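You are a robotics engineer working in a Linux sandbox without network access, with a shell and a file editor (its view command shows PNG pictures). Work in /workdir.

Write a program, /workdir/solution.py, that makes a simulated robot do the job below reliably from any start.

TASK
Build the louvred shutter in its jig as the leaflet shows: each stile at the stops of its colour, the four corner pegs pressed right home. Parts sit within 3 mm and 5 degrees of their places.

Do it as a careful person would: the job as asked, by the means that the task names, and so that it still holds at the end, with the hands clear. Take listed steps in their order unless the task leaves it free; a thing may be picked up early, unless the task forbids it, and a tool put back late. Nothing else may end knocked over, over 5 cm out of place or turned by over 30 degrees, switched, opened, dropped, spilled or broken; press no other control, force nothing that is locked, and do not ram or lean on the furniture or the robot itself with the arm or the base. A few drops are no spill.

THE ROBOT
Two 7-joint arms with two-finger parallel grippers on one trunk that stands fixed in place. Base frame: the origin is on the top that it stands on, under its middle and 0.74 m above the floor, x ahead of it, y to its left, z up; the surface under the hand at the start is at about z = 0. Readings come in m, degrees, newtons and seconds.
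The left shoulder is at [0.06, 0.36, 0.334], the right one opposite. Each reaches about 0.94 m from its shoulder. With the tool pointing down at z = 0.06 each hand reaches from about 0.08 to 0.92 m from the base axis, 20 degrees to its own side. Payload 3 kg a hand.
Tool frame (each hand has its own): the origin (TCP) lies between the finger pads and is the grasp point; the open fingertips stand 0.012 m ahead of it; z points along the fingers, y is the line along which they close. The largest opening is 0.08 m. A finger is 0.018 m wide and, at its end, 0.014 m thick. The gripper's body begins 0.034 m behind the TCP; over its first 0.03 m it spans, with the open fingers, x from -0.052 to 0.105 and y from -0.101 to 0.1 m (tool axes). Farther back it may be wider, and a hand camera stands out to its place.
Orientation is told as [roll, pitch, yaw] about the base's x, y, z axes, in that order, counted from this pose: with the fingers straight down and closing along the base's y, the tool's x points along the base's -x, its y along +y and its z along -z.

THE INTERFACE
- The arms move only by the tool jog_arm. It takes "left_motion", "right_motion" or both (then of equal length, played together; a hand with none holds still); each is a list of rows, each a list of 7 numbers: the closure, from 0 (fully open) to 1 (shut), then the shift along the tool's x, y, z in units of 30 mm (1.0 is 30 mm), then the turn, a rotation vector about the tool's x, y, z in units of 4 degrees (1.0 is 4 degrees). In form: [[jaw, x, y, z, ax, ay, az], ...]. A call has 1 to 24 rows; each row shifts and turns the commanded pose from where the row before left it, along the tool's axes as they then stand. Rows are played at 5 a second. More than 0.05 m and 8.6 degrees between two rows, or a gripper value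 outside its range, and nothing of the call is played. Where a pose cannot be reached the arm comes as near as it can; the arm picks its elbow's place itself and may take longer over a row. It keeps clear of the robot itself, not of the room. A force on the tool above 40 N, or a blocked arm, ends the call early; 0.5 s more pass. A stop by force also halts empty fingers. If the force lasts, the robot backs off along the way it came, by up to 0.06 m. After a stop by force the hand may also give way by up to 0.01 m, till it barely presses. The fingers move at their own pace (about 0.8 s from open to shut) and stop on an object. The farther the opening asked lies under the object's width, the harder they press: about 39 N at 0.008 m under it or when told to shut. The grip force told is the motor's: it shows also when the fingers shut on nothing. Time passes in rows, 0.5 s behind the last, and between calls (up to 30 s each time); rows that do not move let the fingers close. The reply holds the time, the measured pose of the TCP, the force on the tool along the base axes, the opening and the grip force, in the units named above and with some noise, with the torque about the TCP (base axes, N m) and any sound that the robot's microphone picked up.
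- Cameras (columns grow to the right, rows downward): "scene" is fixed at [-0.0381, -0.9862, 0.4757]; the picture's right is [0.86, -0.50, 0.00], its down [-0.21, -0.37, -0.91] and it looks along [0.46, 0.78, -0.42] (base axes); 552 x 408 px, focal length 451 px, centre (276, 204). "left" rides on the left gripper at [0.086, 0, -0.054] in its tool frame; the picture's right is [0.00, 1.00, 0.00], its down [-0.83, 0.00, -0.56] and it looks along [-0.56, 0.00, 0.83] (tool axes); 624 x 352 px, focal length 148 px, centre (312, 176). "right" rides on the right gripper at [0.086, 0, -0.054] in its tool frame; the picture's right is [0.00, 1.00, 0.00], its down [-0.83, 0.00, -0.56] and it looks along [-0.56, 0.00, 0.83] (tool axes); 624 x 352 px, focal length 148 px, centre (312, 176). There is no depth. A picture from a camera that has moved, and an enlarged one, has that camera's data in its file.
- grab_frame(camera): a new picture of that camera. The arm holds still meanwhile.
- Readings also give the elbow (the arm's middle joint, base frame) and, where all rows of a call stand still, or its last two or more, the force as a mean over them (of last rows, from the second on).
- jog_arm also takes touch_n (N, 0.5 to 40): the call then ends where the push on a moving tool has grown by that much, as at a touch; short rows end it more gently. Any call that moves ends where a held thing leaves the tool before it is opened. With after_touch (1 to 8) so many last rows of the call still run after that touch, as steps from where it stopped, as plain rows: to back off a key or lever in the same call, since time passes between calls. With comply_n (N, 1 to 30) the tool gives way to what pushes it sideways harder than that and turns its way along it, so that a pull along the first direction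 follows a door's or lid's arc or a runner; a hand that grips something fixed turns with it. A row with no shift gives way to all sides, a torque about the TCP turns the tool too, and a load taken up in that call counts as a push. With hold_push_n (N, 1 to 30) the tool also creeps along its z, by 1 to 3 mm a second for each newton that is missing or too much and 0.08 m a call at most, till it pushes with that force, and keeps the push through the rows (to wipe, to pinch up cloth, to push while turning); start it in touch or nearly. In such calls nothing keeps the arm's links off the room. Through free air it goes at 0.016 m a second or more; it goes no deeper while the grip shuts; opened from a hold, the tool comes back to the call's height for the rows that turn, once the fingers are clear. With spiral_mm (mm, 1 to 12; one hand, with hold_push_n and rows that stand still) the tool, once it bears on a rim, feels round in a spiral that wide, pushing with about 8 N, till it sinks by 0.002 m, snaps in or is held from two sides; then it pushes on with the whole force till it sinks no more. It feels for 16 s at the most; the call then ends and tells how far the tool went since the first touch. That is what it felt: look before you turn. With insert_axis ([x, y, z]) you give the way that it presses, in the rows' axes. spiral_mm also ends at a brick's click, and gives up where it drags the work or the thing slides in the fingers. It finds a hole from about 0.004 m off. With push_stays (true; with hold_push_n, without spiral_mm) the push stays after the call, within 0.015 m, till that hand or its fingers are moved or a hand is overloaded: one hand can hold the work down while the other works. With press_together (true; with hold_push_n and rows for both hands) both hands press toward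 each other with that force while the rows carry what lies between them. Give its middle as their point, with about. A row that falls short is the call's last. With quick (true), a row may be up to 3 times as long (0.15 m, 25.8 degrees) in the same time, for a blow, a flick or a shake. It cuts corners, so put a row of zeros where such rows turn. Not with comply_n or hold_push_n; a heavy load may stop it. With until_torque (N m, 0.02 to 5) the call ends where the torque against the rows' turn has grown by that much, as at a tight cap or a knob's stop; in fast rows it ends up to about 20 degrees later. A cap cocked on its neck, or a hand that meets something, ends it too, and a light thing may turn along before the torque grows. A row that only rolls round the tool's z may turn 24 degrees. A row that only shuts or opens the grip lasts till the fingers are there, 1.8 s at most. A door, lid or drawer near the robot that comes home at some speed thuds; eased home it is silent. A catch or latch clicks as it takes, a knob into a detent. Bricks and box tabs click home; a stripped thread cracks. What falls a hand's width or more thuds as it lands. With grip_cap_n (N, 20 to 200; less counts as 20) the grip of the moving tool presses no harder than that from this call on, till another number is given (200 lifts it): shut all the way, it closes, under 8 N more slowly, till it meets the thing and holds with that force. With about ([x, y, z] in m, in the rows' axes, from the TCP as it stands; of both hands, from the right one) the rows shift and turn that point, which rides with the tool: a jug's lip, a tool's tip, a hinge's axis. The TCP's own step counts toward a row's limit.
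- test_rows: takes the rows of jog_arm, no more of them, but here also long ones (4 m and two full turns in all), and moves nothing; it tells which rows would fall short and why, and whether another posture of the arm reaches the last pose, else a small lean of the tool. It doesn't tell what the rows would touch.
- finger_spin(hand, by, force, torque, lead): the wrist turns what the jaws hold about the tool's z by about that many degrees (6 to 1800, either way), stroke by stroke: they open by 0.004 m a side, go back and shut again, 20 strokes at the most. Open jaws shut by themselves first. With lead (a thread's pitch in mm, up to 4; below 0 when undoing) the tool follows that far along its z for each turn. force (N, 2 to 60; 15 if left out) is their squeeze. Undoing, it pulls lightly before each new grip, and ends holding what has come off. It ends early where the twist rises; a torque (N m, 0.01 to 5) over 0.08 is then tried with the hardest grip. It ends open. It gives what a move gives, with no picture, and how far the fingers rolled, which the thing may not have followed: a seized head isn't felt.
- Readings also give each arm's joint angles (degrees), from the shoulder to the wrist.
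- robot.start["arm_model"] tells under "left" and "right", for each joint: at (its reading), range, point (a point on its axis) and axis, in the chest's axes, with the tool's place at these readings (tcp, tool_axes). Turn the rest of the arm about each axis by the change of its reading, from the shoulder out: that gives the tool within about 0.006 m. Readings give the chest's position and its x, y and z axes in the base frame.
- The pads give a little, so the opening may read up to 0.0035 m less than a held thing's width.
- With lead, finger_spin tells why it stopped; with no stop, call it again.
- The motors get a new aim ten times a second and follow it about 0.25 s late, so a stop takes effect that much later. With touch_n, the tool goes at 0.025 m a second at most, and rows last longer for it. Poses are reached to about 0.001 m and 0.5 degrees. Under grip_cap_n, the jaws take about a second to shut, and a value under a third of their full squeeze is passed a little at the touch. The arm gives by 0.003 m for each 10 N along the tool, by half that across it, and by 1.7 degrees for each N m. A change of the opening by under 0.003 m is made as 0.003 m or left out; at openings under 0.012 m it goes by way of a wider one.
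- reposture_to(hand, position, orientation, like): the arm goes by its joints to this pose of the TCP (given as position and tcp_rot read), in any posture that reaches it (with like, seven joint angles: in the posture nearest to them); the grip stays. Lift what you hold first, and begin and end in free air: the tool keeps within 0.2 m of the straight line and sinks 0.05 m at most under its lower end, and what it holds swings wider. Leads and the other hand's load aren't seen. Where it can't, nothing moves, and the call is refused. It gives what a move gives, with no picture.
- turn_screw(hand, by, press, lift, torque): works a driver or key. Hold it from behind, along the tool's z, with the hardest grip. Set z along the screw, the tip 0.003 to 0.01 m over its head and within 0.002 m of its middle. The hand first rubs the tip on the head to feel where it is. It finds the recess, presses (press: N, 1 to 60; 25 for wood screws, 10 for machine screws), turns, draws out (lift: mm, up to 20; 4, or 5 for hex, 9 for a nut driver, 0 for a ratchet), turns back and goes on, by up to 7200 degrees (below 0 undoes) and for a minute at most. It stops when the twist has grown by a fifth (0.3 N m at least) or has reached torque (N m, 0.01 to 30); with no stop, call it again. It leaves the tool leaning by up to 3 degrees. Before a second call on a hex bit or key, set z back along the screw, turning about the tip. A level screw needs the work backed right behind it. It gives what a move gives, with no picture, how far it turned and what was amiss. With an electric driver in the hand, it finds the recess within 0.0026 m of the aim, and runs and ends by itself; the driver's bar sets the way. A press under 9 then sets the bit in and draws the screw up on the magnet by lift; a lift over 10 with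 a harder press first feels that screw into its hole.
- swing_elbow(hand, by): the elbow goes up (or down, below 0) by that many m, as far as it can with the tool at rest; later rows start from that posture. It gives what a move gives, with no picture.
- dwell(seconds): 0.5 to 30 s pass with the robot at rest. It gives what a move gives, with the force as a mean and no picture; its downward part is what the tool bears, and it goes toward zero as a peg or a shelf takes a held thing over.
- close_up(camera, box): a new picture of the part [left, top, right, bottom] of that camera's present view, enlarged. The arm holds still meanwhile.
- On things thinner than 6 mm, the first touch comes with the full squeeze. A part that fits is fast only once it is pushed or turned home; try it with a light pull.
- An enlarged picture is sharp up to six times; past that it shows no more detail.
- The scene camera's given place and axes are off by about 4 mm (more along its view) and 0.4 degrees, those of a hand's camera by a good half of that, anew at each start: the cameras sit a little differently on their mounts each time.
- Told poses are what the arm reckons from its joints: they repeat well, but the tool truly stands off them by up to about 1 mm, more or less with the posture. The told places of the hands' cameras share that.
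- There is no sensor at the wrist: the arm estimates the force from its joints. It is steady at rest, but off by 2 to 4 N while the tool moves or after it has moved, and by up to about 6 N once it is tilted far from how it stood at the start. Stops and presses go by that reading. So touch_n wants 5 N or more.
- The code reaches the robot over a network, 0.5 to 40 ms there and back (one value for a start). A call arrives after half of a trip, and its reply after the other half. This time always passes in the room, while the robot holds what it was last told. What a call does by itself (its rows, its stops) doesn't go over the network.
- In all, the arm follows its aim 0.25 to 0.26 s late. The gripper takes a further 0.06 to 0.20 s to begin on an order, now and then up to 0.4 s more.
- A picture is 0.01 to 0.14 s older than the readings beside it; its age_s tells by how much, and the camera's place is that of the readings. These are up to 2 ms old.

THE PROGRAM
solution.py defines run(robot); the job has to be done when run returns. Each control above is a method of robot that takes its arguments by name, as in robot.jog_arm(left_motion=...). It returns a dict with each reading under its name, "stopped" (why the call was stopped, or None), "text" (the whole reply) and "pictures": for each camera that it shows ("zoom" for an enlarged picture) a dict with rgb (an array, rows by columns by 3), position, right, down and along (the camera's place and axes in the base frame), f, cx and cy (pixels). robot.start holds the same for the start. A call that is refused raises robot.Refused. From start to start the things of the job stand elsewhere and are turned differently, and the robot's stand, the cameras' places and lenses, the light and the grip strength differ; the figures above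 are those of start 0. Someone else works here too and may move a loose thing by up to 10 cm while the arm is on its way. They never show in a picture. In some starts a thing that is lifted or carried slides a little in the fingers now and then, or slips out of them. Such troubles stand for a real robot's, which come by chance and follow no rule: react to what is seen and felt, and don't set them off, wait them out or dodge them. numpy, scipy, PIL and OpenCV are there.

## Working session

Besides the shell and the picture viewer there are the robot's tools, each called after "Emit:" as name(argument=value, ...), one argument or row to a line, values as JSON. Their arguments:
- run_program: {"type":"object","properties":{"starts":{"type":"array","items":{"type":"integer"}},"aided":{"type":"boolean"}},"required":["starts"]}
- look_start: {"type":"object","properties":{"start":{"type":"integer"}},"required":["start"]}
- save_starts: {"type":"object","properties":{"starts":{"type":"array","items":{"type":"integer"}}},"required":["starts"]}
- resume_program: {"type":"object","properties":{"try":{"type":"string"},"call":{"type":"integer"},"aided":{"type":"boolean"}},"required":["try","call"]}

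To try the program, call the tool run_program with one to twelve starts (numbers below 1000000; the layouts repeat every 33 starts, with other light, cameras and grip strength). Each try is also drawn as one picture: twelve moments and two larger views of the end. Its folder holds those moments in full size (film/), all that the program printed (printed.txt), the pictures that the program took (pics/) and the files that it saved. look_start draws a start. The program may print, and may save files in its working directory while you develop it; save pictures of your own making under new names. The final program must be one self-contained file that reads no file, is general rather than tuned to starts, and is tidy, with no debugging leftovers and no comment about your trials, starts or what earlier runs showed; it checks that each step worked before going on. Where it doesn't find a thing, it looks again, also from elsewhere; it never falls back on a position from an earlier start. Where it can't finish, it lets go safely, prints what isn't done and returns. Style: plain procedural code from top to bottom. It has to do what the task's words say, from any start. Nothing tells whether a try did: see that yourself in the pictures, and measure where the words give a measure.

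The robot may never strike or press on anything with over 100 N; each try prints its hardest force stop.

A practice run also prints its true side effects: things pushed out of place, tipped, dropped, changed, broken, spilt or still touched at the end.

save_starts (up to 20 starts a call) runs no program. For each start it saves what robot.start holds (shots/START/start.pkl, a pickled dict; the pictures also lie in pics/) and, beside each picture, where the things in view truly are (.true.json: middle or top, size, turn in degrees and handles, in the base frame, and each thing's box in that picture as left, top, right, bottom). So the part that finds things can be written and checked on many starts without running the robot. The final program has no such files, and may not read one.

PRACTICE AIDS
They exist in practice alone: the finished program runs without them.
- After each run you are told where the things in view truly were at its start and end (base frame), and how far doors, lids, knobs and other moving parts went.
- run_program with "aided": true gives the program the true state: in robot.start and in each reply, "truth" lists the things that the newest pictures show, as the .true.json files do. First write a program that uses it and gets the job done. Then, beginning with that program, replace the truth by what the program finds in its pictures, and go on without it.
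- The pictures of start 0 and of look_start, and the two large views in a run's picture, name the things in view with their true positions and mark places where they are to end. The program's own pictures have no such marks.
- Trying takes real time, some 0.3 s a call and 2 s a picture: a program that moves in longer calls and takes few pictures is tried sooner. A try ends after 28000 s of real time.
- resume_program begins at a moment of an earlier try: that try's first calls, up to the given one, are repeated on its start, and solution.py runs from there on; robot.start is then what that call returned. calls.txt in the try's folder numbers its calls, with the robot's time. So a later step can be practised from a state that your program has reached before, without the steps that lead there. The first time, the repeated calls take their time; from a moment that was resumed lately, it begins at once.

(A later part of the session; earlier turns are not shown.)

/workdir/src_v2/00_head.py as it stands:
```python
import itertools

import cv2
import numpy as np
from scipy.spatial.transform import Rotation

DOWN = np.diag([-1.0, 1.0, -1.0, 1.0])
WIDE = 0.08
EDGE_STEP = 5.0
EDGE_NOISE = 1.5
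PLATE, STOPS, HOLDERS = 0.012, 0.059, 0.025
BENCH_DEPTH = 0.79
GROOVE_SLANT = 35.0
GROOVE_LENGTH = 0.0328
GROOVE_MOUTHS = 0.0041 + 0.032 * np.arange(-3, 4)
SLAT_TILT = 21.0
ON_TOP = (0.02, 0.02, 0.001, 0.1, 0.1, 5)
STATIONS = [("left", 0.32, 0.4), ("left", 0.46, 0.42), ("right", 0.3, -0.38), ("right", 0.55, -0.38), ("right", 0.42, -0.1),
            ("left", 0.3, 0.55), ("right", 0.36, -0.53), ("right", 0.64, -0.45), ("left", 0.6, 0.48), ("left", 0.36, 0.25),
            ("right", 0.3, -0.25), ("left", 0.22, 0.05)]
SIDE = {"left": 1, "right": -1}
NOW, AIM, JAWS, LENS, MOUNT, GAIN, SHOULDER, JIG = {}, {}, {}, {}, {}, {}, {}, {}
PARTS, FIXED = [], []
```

```bash
cd /workdir && ls && wc -l src/*.py && cat dev/build.sh && cat src/00_head.py src/10_geometry.py src/20_models.py
```

```text
dev
pics
runs
shots
solution.py
src
src_v2
src_v3
start0
v
   30 src/00_head.py
  135 src/10_geometry.py
  153 src/20_models.py
  211 src/30_vision.py
  109 src/40_motion.py
  302 src/50_planning.py
  232 src/60_finding.py
  389 src/70_job.py
 1561 total
cd /workdir; cat src/*.py > solution.py; [ "$1" = final ] || cat dev/hooks.py $@ >> solution.py; python3 dev/lint.py
import contextlib
import itertools

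import cv2
import numpy as np
from scipy import ndimage
from scipy.spatial.transform import Rotation

DOWN = np.diag([-1.0, 1.0, -1.0, 1.0])
WIDE = 0.08
EDGE_STEP = 5.0
EDGE_NOISE = 1.5
PLATE, STOPS, HOLDERS = 0.012, 0.059, 0.025
BENCH_DEPTH = 0.79
GROOVE_SLANT = 35.0
GROOVE_LENGTH = 0.0328
GROOVE_MOUTHS = 0.0041 + 0.032 * np.arange(-3, 4)
SLAT_TILT = 21.0
DIP_TILT, INSET, PLAY = 3.0, 0.0025, 0.0005
ON_TOP = (0.02, 0.02, 0.001, 0.1, 0.1, 5)
STATIONS = [("left", 0.32, 0.4), ("left", 0.46, 0.42), ("right", 0.3, -0.38), ("right", 0.55, -0.38), ("right", 0.42, -0.1),
            ("left", 0.3, 0.55), ("right", 0.36, -0.53), ("right", 0.64, -0.45), ("left", 0.6, 0.48), ("left", 0.36, 0.25),
            ("right", 0.3, -0.25), ("left", 0.22, 0.05)]
SIDE = {"left": 1, "right": -1}
OTHER = {"left": "right", "right": "left"}
UPRIGHT = np.eye(4)
NOW, AIM, JAWS, SPAN, LENS, MOUNT, GAIN, SHOULDER, JIG = {}, {}, {}, {}, {}, {}, {}, {}, {}
PARTS, FIXED, RACKS, HOMES, BLOCKED = [], [], [], [], []


# ---------------------------------------------------------------- poses and solids

def shift(x=0.0, y=0.0, z=0.0):
    pose = np.eye(4)
    pose[:3, 3] = x, y, z
    return pose


def turn(axis, degrees):
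    pose = np.eye(4)
    pose[:3, :3] = Rotation.from_euler(axis, degrees, degrees=True).as_matrix()
    return pose


def twist(x):
    """The pose for a shift (m) and a rotation vector (rad)."""
    pose = shift(*x[:3])
    pose[:3, :3] = cv2.Rodrigues(np.array(x[3:6], float))[0]
    return pose


def inverse(pose):
    back = np.eye(4)
    back[:3, :3] = pose[:3, :3].T
    back[:3, 3] = -pose[:3, :3].T @ pose[:3, 3]
    return back


def apply(pose, points):
    return np.asarray(points, float) @ pose[:3, :3].T + pose[:3, 3]


def difference(first, second):
    """Shift and rotation vector, in base axes, that lead from the first pose to the second."""
    spin = Rotation.from_matrix(second[:3, :3] @ first[:3, :3].T).as_rotvec()
    return np.r_[second[:3, 3] - first[:3, 3], spin]


def nudged(pose, change):
    """The pose shifted, and turned about its own origin, in base axes."""
    moved = twist(change)
    moved[:3, 3] += pose[:3, 3]
    moved[:3, :3] = moved[:3, :3] @ pose[:3, :3]
    return moved


def apart(first, second):
    """Distance (m) and angle (degrees) between two poses."""
    change = difference(first, second)
    return np.linalg.norm(change[:3]), np.degrees(np.linalg.norm(change[3:]))


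def heading(pose):
    return np.degrees(np.arctan2(pose[1, 0], pose[0, 0]))


def block(low, high, chamfer=0.0):
    """A box as half spaces (normal, offset); its top edges may be chamfered."""
    planes = [np.r_[axis, high[i]] for i, axis in enumerate(np.eye(3))]
    planes += [np.r_[-axis, -low[i]] for i, axis in enumerate(np.eye(3))]
    if chamfer:
        planes += [(planes[i] + planes[2] - [0, 0, 0, chamfer]) / np.sqrt(2) for i in (0, 1, 3, 4)]
    return np.array(planes)


def placed(solids, pose):
    moved = []
    for planes in solids:
        normals = planes[:, :3] @ pose[:3, :3].T
        moved.append(np.c_[normals, planes[:, 3] + normals @ pose[:3, 3]])
    return moved


def hidden(points, eye, solids):
    """Which of the points have a solid between them and the eye."""
    blocked = np.zeros(len(points), bool)
    rays = eye - points
    for planes in solids:
        height = points @ planes[:, :3].T - planes[:, 3] + 0.0001
        rate = rays @ planes[:, :3].T + 1e-12
        crossing = -height / rate
        enter = np.where(rate < 0, crossing, 0.0).max(1).clip(0)
        leave = np.where(rate > 0, crossing, 1.0).min(1).clip(None, 1)
        blocked |= enter < leave
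    return blocked


def clearance(points, solids):
    """Lower bound of the distance from the points to the solids; negative inside."""
    return min([(points @ p[:, :3].T - p[:, 3]).max(1).min() for p in solids], default=1.0)


def chain(points, closed=False):
    points = list(points) + (list(points[:1]) if closed else [])
    return list(zip(points[:-1], points[1:]))


def corners(low, high, z, inset=0.0):
    x0, y0, x1, y1 = low[0] + inset, low[1] + inset, high[0] - inset, high[1] - inset
    return [(x0, y0, z), (x1, y0, z), (x1, y1, z), (x0, y1, z)]


def block_edges(low, high, chamfer=0.0):
    foot, brow = corners(low, high, low[2]), corners(low, high, high[2] - chamfer)
    edges = chain(foot, True) + chain(brow, True) + list(zip(foot, brow))
    if chamfer:
        edges += chain(corners(low, high, high[2], chamfer), True)
    return edges


def profile_edges(profile, half_width):
    """Edges of an (x, z) outline drawn out along y."""
    near, far = ([(x, side * half_width, z) for x, z in profile] for side in (-1, 1))
    return chain(near, True) + chain(far, True) + list(zip(near, far))


def ring(x, y, z, radius):
    angles = np.arange(20) * np.pi / 10
    radius /= np.cos(np.pi / 20)
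    return chain([(x + radius * np.cos(a), y + radius * np.sin(a), z) for a in angles], True)


def shape(edges, solids, spacing=0.003):
    """A model: points along its edges, their directions, and its solids."""
    points, directions, numbers = [], [], []
    for number, (start, end) in enumerate(np.array(edges, float)):
        length = np.linalg.norm(end - start)
        count = max(1, int(round(length / spacing)))
        points += [start + (end - start) * (i + 0.5) / count for i in range(count)]
        directions += [(end - start) / length] * count
        numbers += [number] * count
    return dict(points=np.array(points), directions=np.array(directions), numbers=np.array(numbers),
                hull=np.vstack([np.reshape(edges, (-1, 3))[::2], points[::4]]), solids=solids)


# ---------------------------------------------------------------- the kit
# Every part has its origin under its middle, x along its length and z up.
# A probe is (colour, weight, z, x0, x1, y0, y1): a patch that should show that colour, or should not.

def outline_probes(colour, z, half_length, half_width):
    sides = [(colour, -0.2, z, -half_length, half_length, y - 0.003, y + 0.003)
             for y in (-half_width - 0.005, half_width + 0.005)]
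    ends = [(colour, weight, z, side * x - 0.006, side * x + 0.006, -half_width, half_width)
            for side in (-1, 1) for x, weight in ((half_length + 0.007, -0.12), (half_length - 0.007, 0.12))]
    return [(colour, 1.0, z, -half_length, half_length, -half_width, half_width)] + sides + ends


def stile_model(colour, side):
    """The grooves are cut into the face toward side * y."""
    profile = [(0.17, 0), (0.17, 0.01), (0.1295, 0.01), (0.1295, 0.035)]
    edges = profile_edges(profile + [(-x, z) for x, z in profile[::-1]], 0.018)
    edges += ring(0.15, 0, 0.01, 0.00425) + ring(-0.15, 0, 0.01, 0.00425)
    slope = -np.array([np.sin(np.radians(GROOVE_SLANT)), 0, np.cos(np.radians(GROOVE_SLANT))])
    for x in GROOVE_MOUTHS:
        mouth = np.array([(x - 0.0043, side * 0.018, 0.035), (x - 0.0043, side * 0.009, 0.035),
                          (x + 0.0043, side * 0.009, 0.035), (x + 0.0043, side * 0.018, 0.035)])
        edges += chain([mouth[0] + 0.028 * slope, *mouth, mouth[3] + 0.033 * slope])
    edges += [((-0.025, side * y, 0.035), (0.025, side * y, 0.035)) for y in (-0.014, 0.004)]
    edges += [((x, -side * 0.01, 0.035), (x, 0, 0.035)) for x in (-0.03, 0.03)]
    solids = [block((-0.17, -0.018, 0), (0.17, 0.018, 0.01)), block((-0.1295, -0.018, 0), (0.1295, 0.018, 0.035))]
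    probes = [(colour, 1.0, 0.035, -0.029, 0.029, -side * 0.005 - 0.008, -side * 0.005 + 0.008),
              ("wood", 0.3, 0.035, -0.03, 0.03, side * 0.01 - 0.005, side * 0.01 + 0.005)]
    probes += [("wood", 0.5, 0.035, x - 0.047, x + 0.047, -0.017, 0.017) for x in (-0.08, 0.08)]
    leans = [shift(y=side * 0.018) @ turn("x", -side * angle) @ shift(y=-side * 0.018) for angle in (0, 3, 6, 9)]
    return dict(shape(edges, solids), probes=probes, size=(0.34, 0.036, 0.035), period=360, turns=leans,
                colour="wood", rolls=(0, 90, -90), alike=[UPRIGHT])


def rail_model():
    profile = [(0.0785, 0), (0.0785, 0.01), (0.115, 0.01), (0.115, 0.035), (0.0785, 0.035), (0.0785, 0.045)]
    edges = profile_edges(profile + [(-x, z) for x, z in profile[::-1]], 0.02)
    edges += ring(0.097, 0, 0.035, 0.00455) + ring(-0.097, 0, 0.035, 0.00455)
    solids = [block((-0.115, -0.02, 0.01), (0.115, 0.02, 0.035)), block((-0.0785, -0.02, 0), (0.0785, 0.02, 0.045))]
    return dict(shape(edges, solids), probes=outline_probes("wood", 0.04, 0.115, 0.02),
                size=(0.23, 0.04, 0.045), period=180, turns=[UPRIGHT, turn("z", 180)],
                colour="wood", rolls=(0, 90), alike=[UPRIGHT, turn("x", 180)])


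def strip_model():
    low, high = (-0.17, -0.018, 0), (0.17, 0.018, 0.01)
    edges = block_edges(low, high) + ring(0.15, 0, 0.01, 0.00455) + ring(-0.15, 0, 0.01, 0.00455)
    return dict(shape(edges, [block(low, high)]), probes=outline_probes("wood", 0.01, 0.17, 0.018),
                size=(0.34, 0.036, 0.01), period=180, turns=[UPRIGHT, turn("z", 180)],
                colour="wood", rolls=(0,), alike=[UPRIGHT, turn("x", 180)])


def slat_edges(half_length):
    lines = [(y, z) for y in (-0.00304, 0.00304) for z in (0.001, 0.029)] + [(-0.002, 0.03), (0.002, 0.03)]
    return [((-half_length, y, z), (half_length, y, z)) for y, z in lines]


def slat_model():
    edges = slat_edges(0.085)
    for x in (-0.087, 0.087):
        edges += chain([(x, y, 0.0285) for y in np.linspace(-0.002, 0.002, 13)])
        edges += [((x, y, 0.002), (x, y, 0.028)) for y in (-0.003, 0.003)]
    return dict(shape(edges, [block((-0.087, -0.003, 0), (0.087, 0.003, 0.03), 0.0015)], 0.002),
                probes=outline_probes("pale", 0.03, 0.087, 0.003),
                size=(0.174, 0.006, 0.03), period=180, turns=[UPRIGHT, turn("z", 180)],
                colour="pale", rolls=(90, 45, -45, 0), alike=[UPRIGHT, turn("x", 180)], level=0.008,
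                holder=[block((x - 0.009, -0.019, -0.008), (x + 0.009, 0.019, 0.011)) for x in (-0.06, 0.06)])


def flat_slat_model(eye=(0, 0.1, 0)):
    """A slat that lies on a face: its ends, and the outline that is seen from the eye, a place in its frame."""
    section = np.array([(a * y, 0.015 + b * z) for y, z in ((0.003, 0.013), (0.0007, 0.015)) for a in (-1, 1) for b in (-1, 1)])
    rays = (section - eye[1:]) @ (1, 1j)
    outer = section[np.argsort(np.angle(rays / rays.mean()))[[0, -1]]]
    edges = [((-0.085, y, z), (0.085, y, z)) for y, z in outer]
    edges += [((x, y, 0.002), (x, y, 0.028)) for x in (-0.087, 0.087) for y in (-0.003, 0.003)]
    return dict(shape(edges, [block((-0.087, -0.003, 0.0015), (0.087, 0.003, 0.0285))], 0.002), outline=flat_slat_model)


def peg_model(eye=(0.1, 0, 0.1)):
    """Its edges are the outline that is seen from the eye, a place in the peg's frame."""
    bearing, half = np.arctan2(eye[1], eye[0]), np.arccos(0.004 / max(np.hypot(*eye[:2]), 0.005))
    toward = np.array([np.cos(bearing), np.sin(bearing), 0])
    edges = [edge for z, radius in ((0.06, 0.0039), (0, 0.002)) for edge in ring(0, 0, z, radius)
             if np.mean(edge, 0) @ toward * np.sign(eye[2] - z) < 0.2 * radius]
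    edges += [[(0.004 * np.cos(a), 0.004 * np.sin(a), z) for z in (0.007, 0.059)] for a in (bearing - half, bearing + half)]
    sides = np.array([(1, 0, 0, 0.0037), (0.949, 0, -0.316, 0.0018), (0, 0, 1, 0.06), (0, 0, -1, 0)])
    solid = np.vstack([placed([sides], turn("z", a))[0] for a in range(0, 360, 30)])
    probes = [("peg", 1.0, z, -0.002, 0.002, -0.002, 0.002) for z in (0.028, 0.038, 0.048, 0.059)]
    return dict(shape(edges, [solid], 0.0015), probes=probes, size=(0.008, 0.008, 0.06), period=1,
                turns=[turn("z", a) for a in range(0, 360, 30)], outline=peg_model,
                colour="peg", rolls=(0,), alike=[turn("z", a) for a in range(0, 360, 2)], level=0.004,
                holder=[block((-0.025, -0.025, -0.004), (0.025, 0.025, 0.019))],
                hull=np.vstack([corners((-0.003, -0.003), (0.003, 0.003), z) for z in np.linspace(0, 0.06, 7)]))


def jig_model():
    """Its x leads from the red stops to the blue ones."""
    low, high = (-0.1346, -0.1896, 0), (0.1346, 0.1896, PLATE)
    edges = chain(corners(low, high, PLATE), True) + chain(corners((-0.0772, -0.1258), (0.0772, 0.1258), 0.017), True)
    solids, probes = [block(low, high), block((-0.0785, -0.127, 0), (0.0785, 0.127, 0.017), 0.0013)], []
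    for mirror in ((1, 1, 1), (1, -1, 1), (-1, 1, 1), (-1, -1, 1)):
        for wall in ((0.085, 0.1705, PLATE), (0.133, 0.1881, STOPS)), ((0.1155, 0.13, PLATE), (0.133, 0.1705, STOPS)):
            low, high = np.sort(np.multiply(wall, mirror), axis=0)
            edges += block_edges(low, high - (0, 0, 0.0042)) + chain(corners(low, high, STOPS, 0.003), True)
            solids.append(block(low, high, 0.0042))
            probes.append(("blue" if mirror[0] > 0 else "red", 1.0, STOPS, low[0], high[0], low[1], high[1]))
    return dict(shape(edges, solids, 0.004), probes=probes, period=360)


def leaflet_model():
    """Its origin is the middle of the board's foot; the board leans back along x."""
    lean = turn("y", 30)
    edges = chain(apply(lean, [(0, -0.21, 0), (0, 0.21, 0), (0, 0.21, 0.304), (0, -0.21, 0.304)]), True)
    face = placed([np.array([[-1.0, 0, 0, 0]])], lean)[0]
    solids = [np.vstack([block((0, -0.21, 0), (0.195, 0.21, 0.266)), face])]
    probes = [("white", 2.0, 0.0, 0.002, 0.014, -0.2, 0.2), ("white", -2.0, 0.0, -0.014, -0.002, -0.2, 0.2)]
    for x, _, z in apply(lean, [(0, 0, up) for up in (0.02, 0.08, 0.14)]):
        probes += [("white", weight, z, x - 0.004, x + 0.004, side * y - 0.008, side * y + 0.008)
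                   for side in (-1, 1) for y, weight in ((0.2, 0.5), (0.22, -0.5))]
        probes.append(("white", 1.0, z, x - 0.01, x + 0.01, -0.2, 0.2))
    return dict(shape(edges, solids, 0.006), probes=probes, period=360)


MODELS = {"blue stile": stile_model("blue", -1), "red stile": stile_model("red", 1), "rail": rail_model(),
          "cover strip": strip_model(), "slat": slat_model(), "flat slat": flat_slat_model(),
          "louvre": shape(slat_edges(0.076), slat_model()["solids"]), "peg": peg_model(),
          "jig": jig_model(), "leaflet": leaflet_model()}

GRIPS = {"blue stile": (0.031, np.r_[0, 0.0145 + 0.032 * np.arange(-3, 3)]),
         "red stile": (0.031, np.r_[0, 0.0145 + 0.032 * np.arange(-3, 3)]),
         "rail": (0.04, 0.015 * np.arange(-4, 5)),
         "cover strip": (0.0135, 0.02 * np.arange(-4, 5)),
         "slat": (0.032, (-0.015, 0.0, 0.015)),
         "peg": (0.061, (0.0,))}

SIDE_GRIPS = {"blue stile": (0.013, (-0.04, 0.04, -0.06, 0.06)), "red stile": (0.013, (-0.04, 0.04, -0.06, 0.06)),
              "rail": (0.015, (-0.04, 0.04, -0.06, 0.06)), "cover strip": (0.013, (-0.06, 0.06)),
              "slat": (0.01, (-0.045, 0.045, -0.06, 0.06, -0.076, 0.076)), "peg": (0.009, (0.011, 0.018))}

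FEEDS = {"blue stile": (0.051, -0.001, 0.0015), "red stile": (0.051, -0.001, 0.0015), "rail": (0.041, -0.001, 0.0015),
         "cover strip": (0.016, -0.001, 0.0015), "slat": (0.014, 0.0, 0.002), "peg": (0.046, 0.003, 0.009)}

HOSTS = {"slat": ("blue stile", "red stile"), "peg": ("cover strip",)}

SEATS = ([("blue stile", shift(0.097, 0, PLATE) @ turn("z", -90)),
          ("red stile", shift(-0.097, 0, PLATE) @ turn("z", -90))]
         + [("rail", shift(0, y, PLATE)) for y in (0.15, -0.15)]
         + [("slat", shift(0, -x, PLATE + 0.035) @ turn("x", GROOVE_SLANT) @ shift(z=-GROOVE_LENGTH))
            for x in GROOVE_MOUTHS]
         + [("cover strip", shift(x, 0, PLATE + 0.035) @ turn("z", -90)) for x in (0.097, -0.097)]
         + [("peg", shift(x, y, PLATE + 0.003)) for y in (0.15, -0.15) for x in (0.097, -0.097)])
```

```bash
cd /workdir && cat src/30_vision.py src/40_motion.py
```

```text
# ---------------------------------------------------------------- fitting models to pictures

def camera(view):
    return view["told"] @ MOUNT[view["hand"]]


def pixels(view, points):
    """Array coordinates of points that are given in the camera's frame."""
    return points[..., :2] / np.maximum(points[..., 2:], 1e-4) * view["f"] + view["centre"]


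def project(view, points):
    return pixels(view, apply(inverse(camera(view)), points))


def sample(image, spots):
    spots = spots.astype(np.float32)
    return cv2.remap(image, spots[..., 0], spots[..., 1], cv2.INTER_LINEAR, borderMode=cv2.BORDER_REPLICATE)


def gripper_solids(opening, margin):
    solids = [block((-0.034, -0.105, -0.12), (0.034, 0.105, -0.036 + margin))]
    for pose in (np.eye(4), turn("z", 180)):
        inner, wide = opening / 2 - 0.0005, 0.0095 + margin
        solids += placed([block((-wide, inner, -0.011), (wide, opening / 2 + 0.015 + margin, 0.0115 + margin)),
                          block((-wide - 0.002, inner + 0.006, -0.05),
                                (wide + 0.002, opening / 2 + 0.028 + margin, -0.008))], pose)
    return solids


def in_sight(view, points, solids, border=4):
    """Which of these points of the base frame the picture shows."""
    eye = camera(view)
    local = apply(inverse(eye), points)
    spots = pixels(view, local)
    size = np.array(view["image"].shape[1::-1])
    shown = (local[:, 2] > 0.02) & (spots > border).all(1) & (spots < size - 1 - border).all(1)
    own = placed(gripper_solids(view["opening"], 0.002), view["tool"])
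    shown[shown] = ~hidden(points[shown], eye[:3, 3], list(solids) + own)
    return shown


def match_edges(view, model, pose, solids, reach):
    """For each visible edge point of the model, the colour steps near it in the picture (reach in m)."""
    if "outline" in model:
        model = model["outline"](apply(inverse(pose), camera(view)[:3, 3]))
    shown = np.flatnonzero(in_sight(view, apply(pose, model["points"]), placed(model["solids"], pose) + solids))
    if len(shown) < 3:
        return None
    relative = inverse(camera(view)) @ pose
    local = apply(relative, model["points"][shown])
    spots = pixels(view, local)
    scale = view["f"] / local[:, 2]
    along = pixels(view, local + 1e-4 * model["directions"][shown] @ relative[:3, :3].T) - spots
    length = np.linalg.norm(along, axis=1)
    along /= length[:, None] + 1e-12
    across = along[:, ::-1] * [1, -1]

    offsets = spots[None] - spots[:, None]
    crowded = ((np.abs((offsets * across[:, None]).sum(2)) < 3.0)
               & (np.abs((offsets * along[:, None]).sum(2)) < 18 * length[:, None])
               & (np.abs(along @ along.T) > 0.97)
               & (model["numbers"][shown][None] != model["numbers"][shown][:, None])).any(1)
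    span = np.clip(reach * scale, 2.5, 45)
    steps = np.arange(-np.ceil(span.max()) - 2, np.ceil(span.max()) + 3)
    line = spots[:, None] + steps[None, :, None] * across[:, None]
    profile = sum(sample(view["image"], line + k * along[:, None]) for k in (-1.2, 0, 1.2)) / 3
    slope = np.linalg.norm(profile[:, 2:] - profile[:, :-2], axis=2)
    before, here, after = slope[:, :-2], slope[:, 1:-1], slope[:, 2:]
    where = steps[2:-2] + 0.5 * (before - after) / np.minimum(before - 2 * here + after, -1e-6)
    strength = np.where((here > before) & (here >= after) & (np.abs(where) < span[:, None]), here, 0)
    best = np.argsort(-strength, axis=1)[:, :3]
    strength, where = np.take_along_axis(strength, best, 1), np.take_along_axis(where, best, 1)
    found = (strength > EDGE_STEP) & (strength > 0.25 * strength[:, :1])
    targets = np.where(found, (spots * across).sum(1)[:, None] + where, 1e4)
    weight = np.clip(strength / 25, 0.2, 1) * np.where(crowded, 0.1, 1.0)[:, None]
    weight *= np.clip(length / (0.6e-4 * scale), 0.1, 1)[:, None]
    lengthwise = pixels(view, local + 1e-4 * relative[:3, np.argmax(model.get("size", 0))]) - spots
    crosswise = np.abs((lengthwise * across).sum(1)) > 0.4 * np.linalg.norm(lengthwise, axis=1)
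    return dict(view=view, points=model["points"][shown], across=across, targets=targets, weight=weight,
                scale=scale, crosswise=crosswise)


def misfit(match, relative):
    """Signed pixel distances from the projected edge points to their candidate steps."""
    spots = pixels(match["view"], apply(relative, match["points"]))
    return (spots * match["across"]).sum(1)[:, None] - match["targets"]


def adjust(matches, relative, x, spread, width):
    """Robust least squares over x; relative(x, view) is the model's pose in that camera's frame."""
    for narrowing in (1.0, 0.7, 0.5, 0.4):
        normal = np.diag(1 / spread ** 2)
        pull = -x / spread ** 2
        for match in matches:
            errors = misfit(match, relative(x, match["view"]))
            soft = np.maximum(narrowing * width * match["scale"], 0.7)[:, None]
            weights = match["weight"] / (1 + (errors / soft) ** 2) ** 2
            choice = weights.argmax(1)[:, None]
            error = np.take_along_axis(errors, choice, 1)[:, 0]
            weight = np.take_along_axis(weights, choice, 1)[:, 0] / EDGE_NOISE ** 2
            slopes = np.array([misfit(match, relative(x + 1e-5 * unit, match["view"]))[:, 0] - errors[:, 0]
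                               for unit in np.eye(len(x))]) / 1e-5
            normal += (slopes * weight) @ slopes.T
            pull -= slopes @ (weight * error)
        x = x + np.linalg.solve(normal, pull)
    return x


def support(matches, pose):
    """The share of the visible edges that lie on a step of colour: lengthwise or crosswise, whichever is less."""
    if not matches:
        return 0.0
    hits = np.concatenate([np.abs(misfit(m, inverse(camera(m["view"])) @ pose)).min(1)
                           < np.maximum(1.2, 0.0003 * m["scale"]) for m in matches])
    crosswise = np.concatenate([m["crosswise"] for m in matches])
    return min([hits[group].mean() for group in (crosswise, ~crosswise) if group.sum() >= 8], default=0.0)


def fit(views, model, guess, spread, reaches, solids=()):
    """The model's pose near the guess, and its support. The spread (m, degrees) is in the model's axes."""
    spread = np.maximum(np.r_[spread[:3], np.radians(spread[3:])], 1e-6)
    x, matches = np.zeros(6), []
    for reach in reaches:
        matches = [match_edges(view, model, guess @ twist(x), list(solids), reach) for view in views]
        matches = [match for match in matches if match]
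        x = adjust(matches, lambda x, view: inverse(camera(view)) @ guess @ twist(x), x, spread, reach)
    return guess @ twist(x), support(matches, guess @ twist(x))


def ramp(values, low, high):
    return np.clip((values - low) / (high - low), 0, 1)


def colour_map(view, colour):
    """Per pixel: +1 where it has the colour, -1 where not, and 0 where the gripper is in the way."""
    if colour not in view:
        red, green, blue = np.moveaxis(view["image"], 2, 0)
        total = red + green + blue + 6
        warm, yellow, light = 100 * (red - green) / total, 100 * (green - blue) / total, total / np.percentile(total, 45)
        share = {"wood": ramp(warm + 3 * ramp(light, 1.15, 1.5), 6.5, 8.5) * ramp(warm, 22, 16) * ramp(light, 0.85, 1.1),
                 "pale": ramp(warm, -0.5, 1.5) * ramp(warm, 8.5, 6.5) * ramp(yellow, 1.5, 3) * ramp(light, 1.25, 1.6),
                 "peg": ramp(warm, 11, 14) * ramp(warm, 31, 26) * ramp(light, 1.4, 1.1),
                 "red": ramp(warm, 22, 28),
                 "blue": ramp(yellow, -8, -14),
                 "white": ramp(np.abs(warm), 5, 3) * ramp(light, 1.15, 1.45)}[colour]
        view[colour] = np.float32((2 * share - 1) * free_sight(view))
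    return view[colour]


def free_sight(view):
    if "free" not in view:
        height, width = view["image"].shape[:2]
        spots = np.stack(np.meshgrid(np.arange(1.5, width, 4), np.arange(1.5, height, 4)), -1)
        rays = np.c_[(spots.reshape(-1, 2) - view["centre"]) / view["f"], np.ones(spots.size // 2)]
        shown = in_sight(view, apply(camera(view), 0.3 * rays), [], 0).reshape(spots.shape[:2])
        view["free"] = cv2.resize(np.float32(shown), (width, height))
    return view["free"]


def scan(views, model, area, yaws, cell=0.002, count=4, level=0.0):
    """The poses at which the model's colours fit best, with their scores; area is (x0, x1, y0, y1)."""
    found = []
    for yaw in yaws:
        frame = turn("z", yaw)
        rim = apply(inverse(frame), corners(area[::2], area[1::2], 0))[:, :2]
        margin = np.abs([probe[3:] for probe in model["probes"]]).max(0).reshape(2, 2).max(1) + 2 * cell
        origin, pad = rim.min(0), np.ceil(margin / cell).astype(int)
        size = np.ceil((rim.max(0) - origin) / cell).astype(int) + 1
        sums, score = {}, np.zeros(size[::-1], np.float32)
        for colour, weight, z, x0, x1, y0, y1 in model["probes"]:
            if (colour, z) not in sums:
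                plane = frame @ shift(*(origin - pad * cell), z + level)
                sums[colour, z] = cv2.integral(plan_view(views, colour, plane, cell, size + 2 * pad), sdepth=cv2.CV_32F)
            low = np.floor(np.array([x0, y0]) / cell + 1).astype(int) + pad
            high = np.maximum(np.floor(np.array([x1, y1]) / cell + 1).astype(int) + pad, low + 1)
            for sign, column, row in ((1, *low), (1, *high), (-1, low[0], high[1]), (-1, high[0], low[1])):
                score += sign * weight / np.prod(high - low) * sums[colour, z][row:, column:][:size[1], :size[0]]
        score /= sum(abs(probe[1]) for probe in model["probes"])
        rows, columns = np.nonzero((score >= cv2.dilate(score, np.ones((9, 9)))) & (score > 0.1))
        for i in np.argsort(-score[rows, columns])[:4 * count]:
            pose = frame @ shift(*(origin + cell * np.array([columns[i], rows[i]])), level)
            if area[0] <= pose[0, 3] <= area[1] and area[2] <= pose[1, 3] <= area[3]:
                found.append((pose, float(score[rows[i], columns[i]])))
    best = []
    for pose, score in sorted(found, key=lambda item: -item[1]):
        if len(best) < count and not any(overlaps(model, pose, other) for other, _ in best):
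            best.append((pose, score))
    return best


def plan_view(views, colour, plane, cell, size):
    """The pictures' mean colour map, laid onto a level grid."""
    total, seen = 0, 0
    for view in views:
        lens = np.array([[view["f"], 0, view["centre"][0]], [0, view["f"], view["centre"][1]], [0, 0, 1]])
        mapping = lens @ (inverse(camera(view)) @ plane)[:3, [0, 1, 3]] * (cell, cell, 1)
        colours, free = (cv2.warpPerspective(layer, mapping, tuple(map(int, size)),
                                             flags=cv2.INTER_LINEAR | cv2.WARP_INVERSE_MAP)
                         for layer in (colour_map(view, colour), free_sight(view)))
        total, seen = total + colours, seen + free
    return total / np.maximum(seen, 1)


def overlaps(model, pose, other):
    """Whether two poses of a model stand for the same thing."""
    length, width, _ = model.get("size", (0.1, 0.1, 0))
    x, y, _ = apply(inverse(other), pose[:3, 3])
    return abs(x) < length / 2 + 0.008 and abs(y) < width / 2 + 0.008


# ---------------------------------------------------------------- moving and looking

def note(reply):
    NOW.update({name: value for name, value in reply.items() if name != "pictures"})
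    return reply


def tool_pose(hand):
    return shift(*NOW[hand + "_position"]) @ turn("xyz", NOW[hand + "_tcp_rot"]) @ DOWN


def pointing(place, yaw=0.0, pitch=0.0):
    return shift(*place) @ turn("z", yaw) @ turn("y", pitch) @ DOWN


def eased(count):
    """Shares of a way that starts and ends gently, with no step over 1 / count."""
    if count <= 1:
        return [1.0]
    steps = np.r_[0.3, 0.7, np.ones(max(0, int(np.ceil(count)) - 2)), 0.7, 0.3]
    return np.cumsum(steps) / steps.sum()


def straight(start, end, step):
    distance, angle = apart(start, end)
    change = difference(start, end)
    return [nudged(start, change * share) for share in eased(max(distance / step, angle / min(7.0, 600 * step)))]


def play(robot, hand, poses, **options):
    """Take the tool through these poses, one to a row. Gives why it was stopped, or None."""
    for first in range(0, len(poses), 24):
        rows = []
        for pose in poses[first:first + 24]:
            step = inverse(AIM[hand]) @ pose
            spin = Rotation.from_matrix(step[:3, :3]).as_rotvec(degrees=True)
            rows.append(np.r_[1 - JAWS[hand] / WIDE, step[:3, 3] / 0.03, spin / 4].tolist())
            AIM[hand] = pose
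        try:
            stopped = note(robot.jog_arm(**{hand + "_motion": rows}, **options))["stopped"]
        except robot.Refused:
            stopped = "refused"
        distance, angle = apart(AIM[hand], tool_pose(hand))
        if stopped or distance > 0.005 + 0.0006 * np.linalg.norm(NOW[hand + "_force"]) or angle > 3:
            AIM[hand] = tool_pose(hand)
            return stopped or "the arm fell short"
    return None


def move(robot, hand, goal, step=0.03, **options):
    return play(robot, hand, straight(AIM[hand], goal, step) + [goal] * 2, **options)


def settle(robot, hand, goal, tries=4):
    """Trim away what the arm falls short of the goal in free air."""
    move(robot, hand, goal, 0.01)
    for _ in range(tries):
        distance, angle = apart(tool_pose(hand), goal)
        if distance < 0.00045 and angle < 0.3 or distance > 0.005:
            break
        AIM[hand] = nudged(goal, 0.8 * difference(goal, tool_pose(hand)))
        move(robot, hand, goal)
    return apart(tool_pose(hand), goal)[0] < 0.002


def set_jaws(robot, hand, opening):
    """Open or shut the fingers; a stop by force halts them, so they are told again."""
    JAWS[hand] = opening
    for _ in range(3):
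        if not play(robot, hand, [AIM[hand]] * 4):
            break


def holds(hand):
    return not JAWS[hand] and -0.004 < NOW[hand + "_opening"] - SPAN.get(hand, WIDE) < 0.002


def picture(robot, hand, points=None, most=6.0):
    """A picture from this hand, enlarged so that it just holds the given points of the base frame."""
    box = [0, 0, 624, 352]
    if points is not None:
        local = apply(inverse(tool_pose(hand) @ LENS[hand]["mount"] @ MOUNT[hand]), np.atleast_2d(points))
        spots = pixels(LENS[hand], local).clip(0, (624, 352))
        low, high = spots.min(0) - 3, spots.max(0) + 3
        half = np.array([312, 176]) * np.clip(((high - low) / (624, 352)).max(), 1 / most, 1)
        middle = ((low + high) / 2).clip(half, (624, 352) - half)
        box = np.round(np.r_[middle - half, middle + half]).astype(int).tolist()
    shot = note(robot.close_up(camera=hand, box=box))["pictures"]["zoom"]
    return as_view(hand, shot)


def as_view(hand, shot):
    told = shift(*shot["position"])
    told[:3, :3] = Rotation.from_matrix(np.c_[shot["right"], shot["down"], shot["along"]]).as_matrix()
    return dict(hand=hand, told=told, f=shot["f"], centre=np.array([shot["cx"], shot["cy"]]) - 0.5,
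                image=cv2.GaussianBlur(np.float32(shot["rgb"] * GAIN.get(hand, 1)), (0, 0), 0.7),
                tool=tool_pose(hand), opening=NOW[hand + "_opening"])


def wake(robot):
    note(robot.start)
    for hand in ("left", "right"):
        view = as_view(hand, robot.grab_frame(camera=hand)["pictures"][hand])
        LENS[hand] = dict(f=view["f"], centre=view["centre"], mount=inverse(view["tool"]) @ view["told"])
        white = np.median(view["image"][315:345, 200:420], axis=(0, 1))
        GAIN[hand] = white.mean() / white
        AIM[hand], JAWS[hand], MOUNT[hand] = tool_pose(hand), WIDE, np.eye(4)
```

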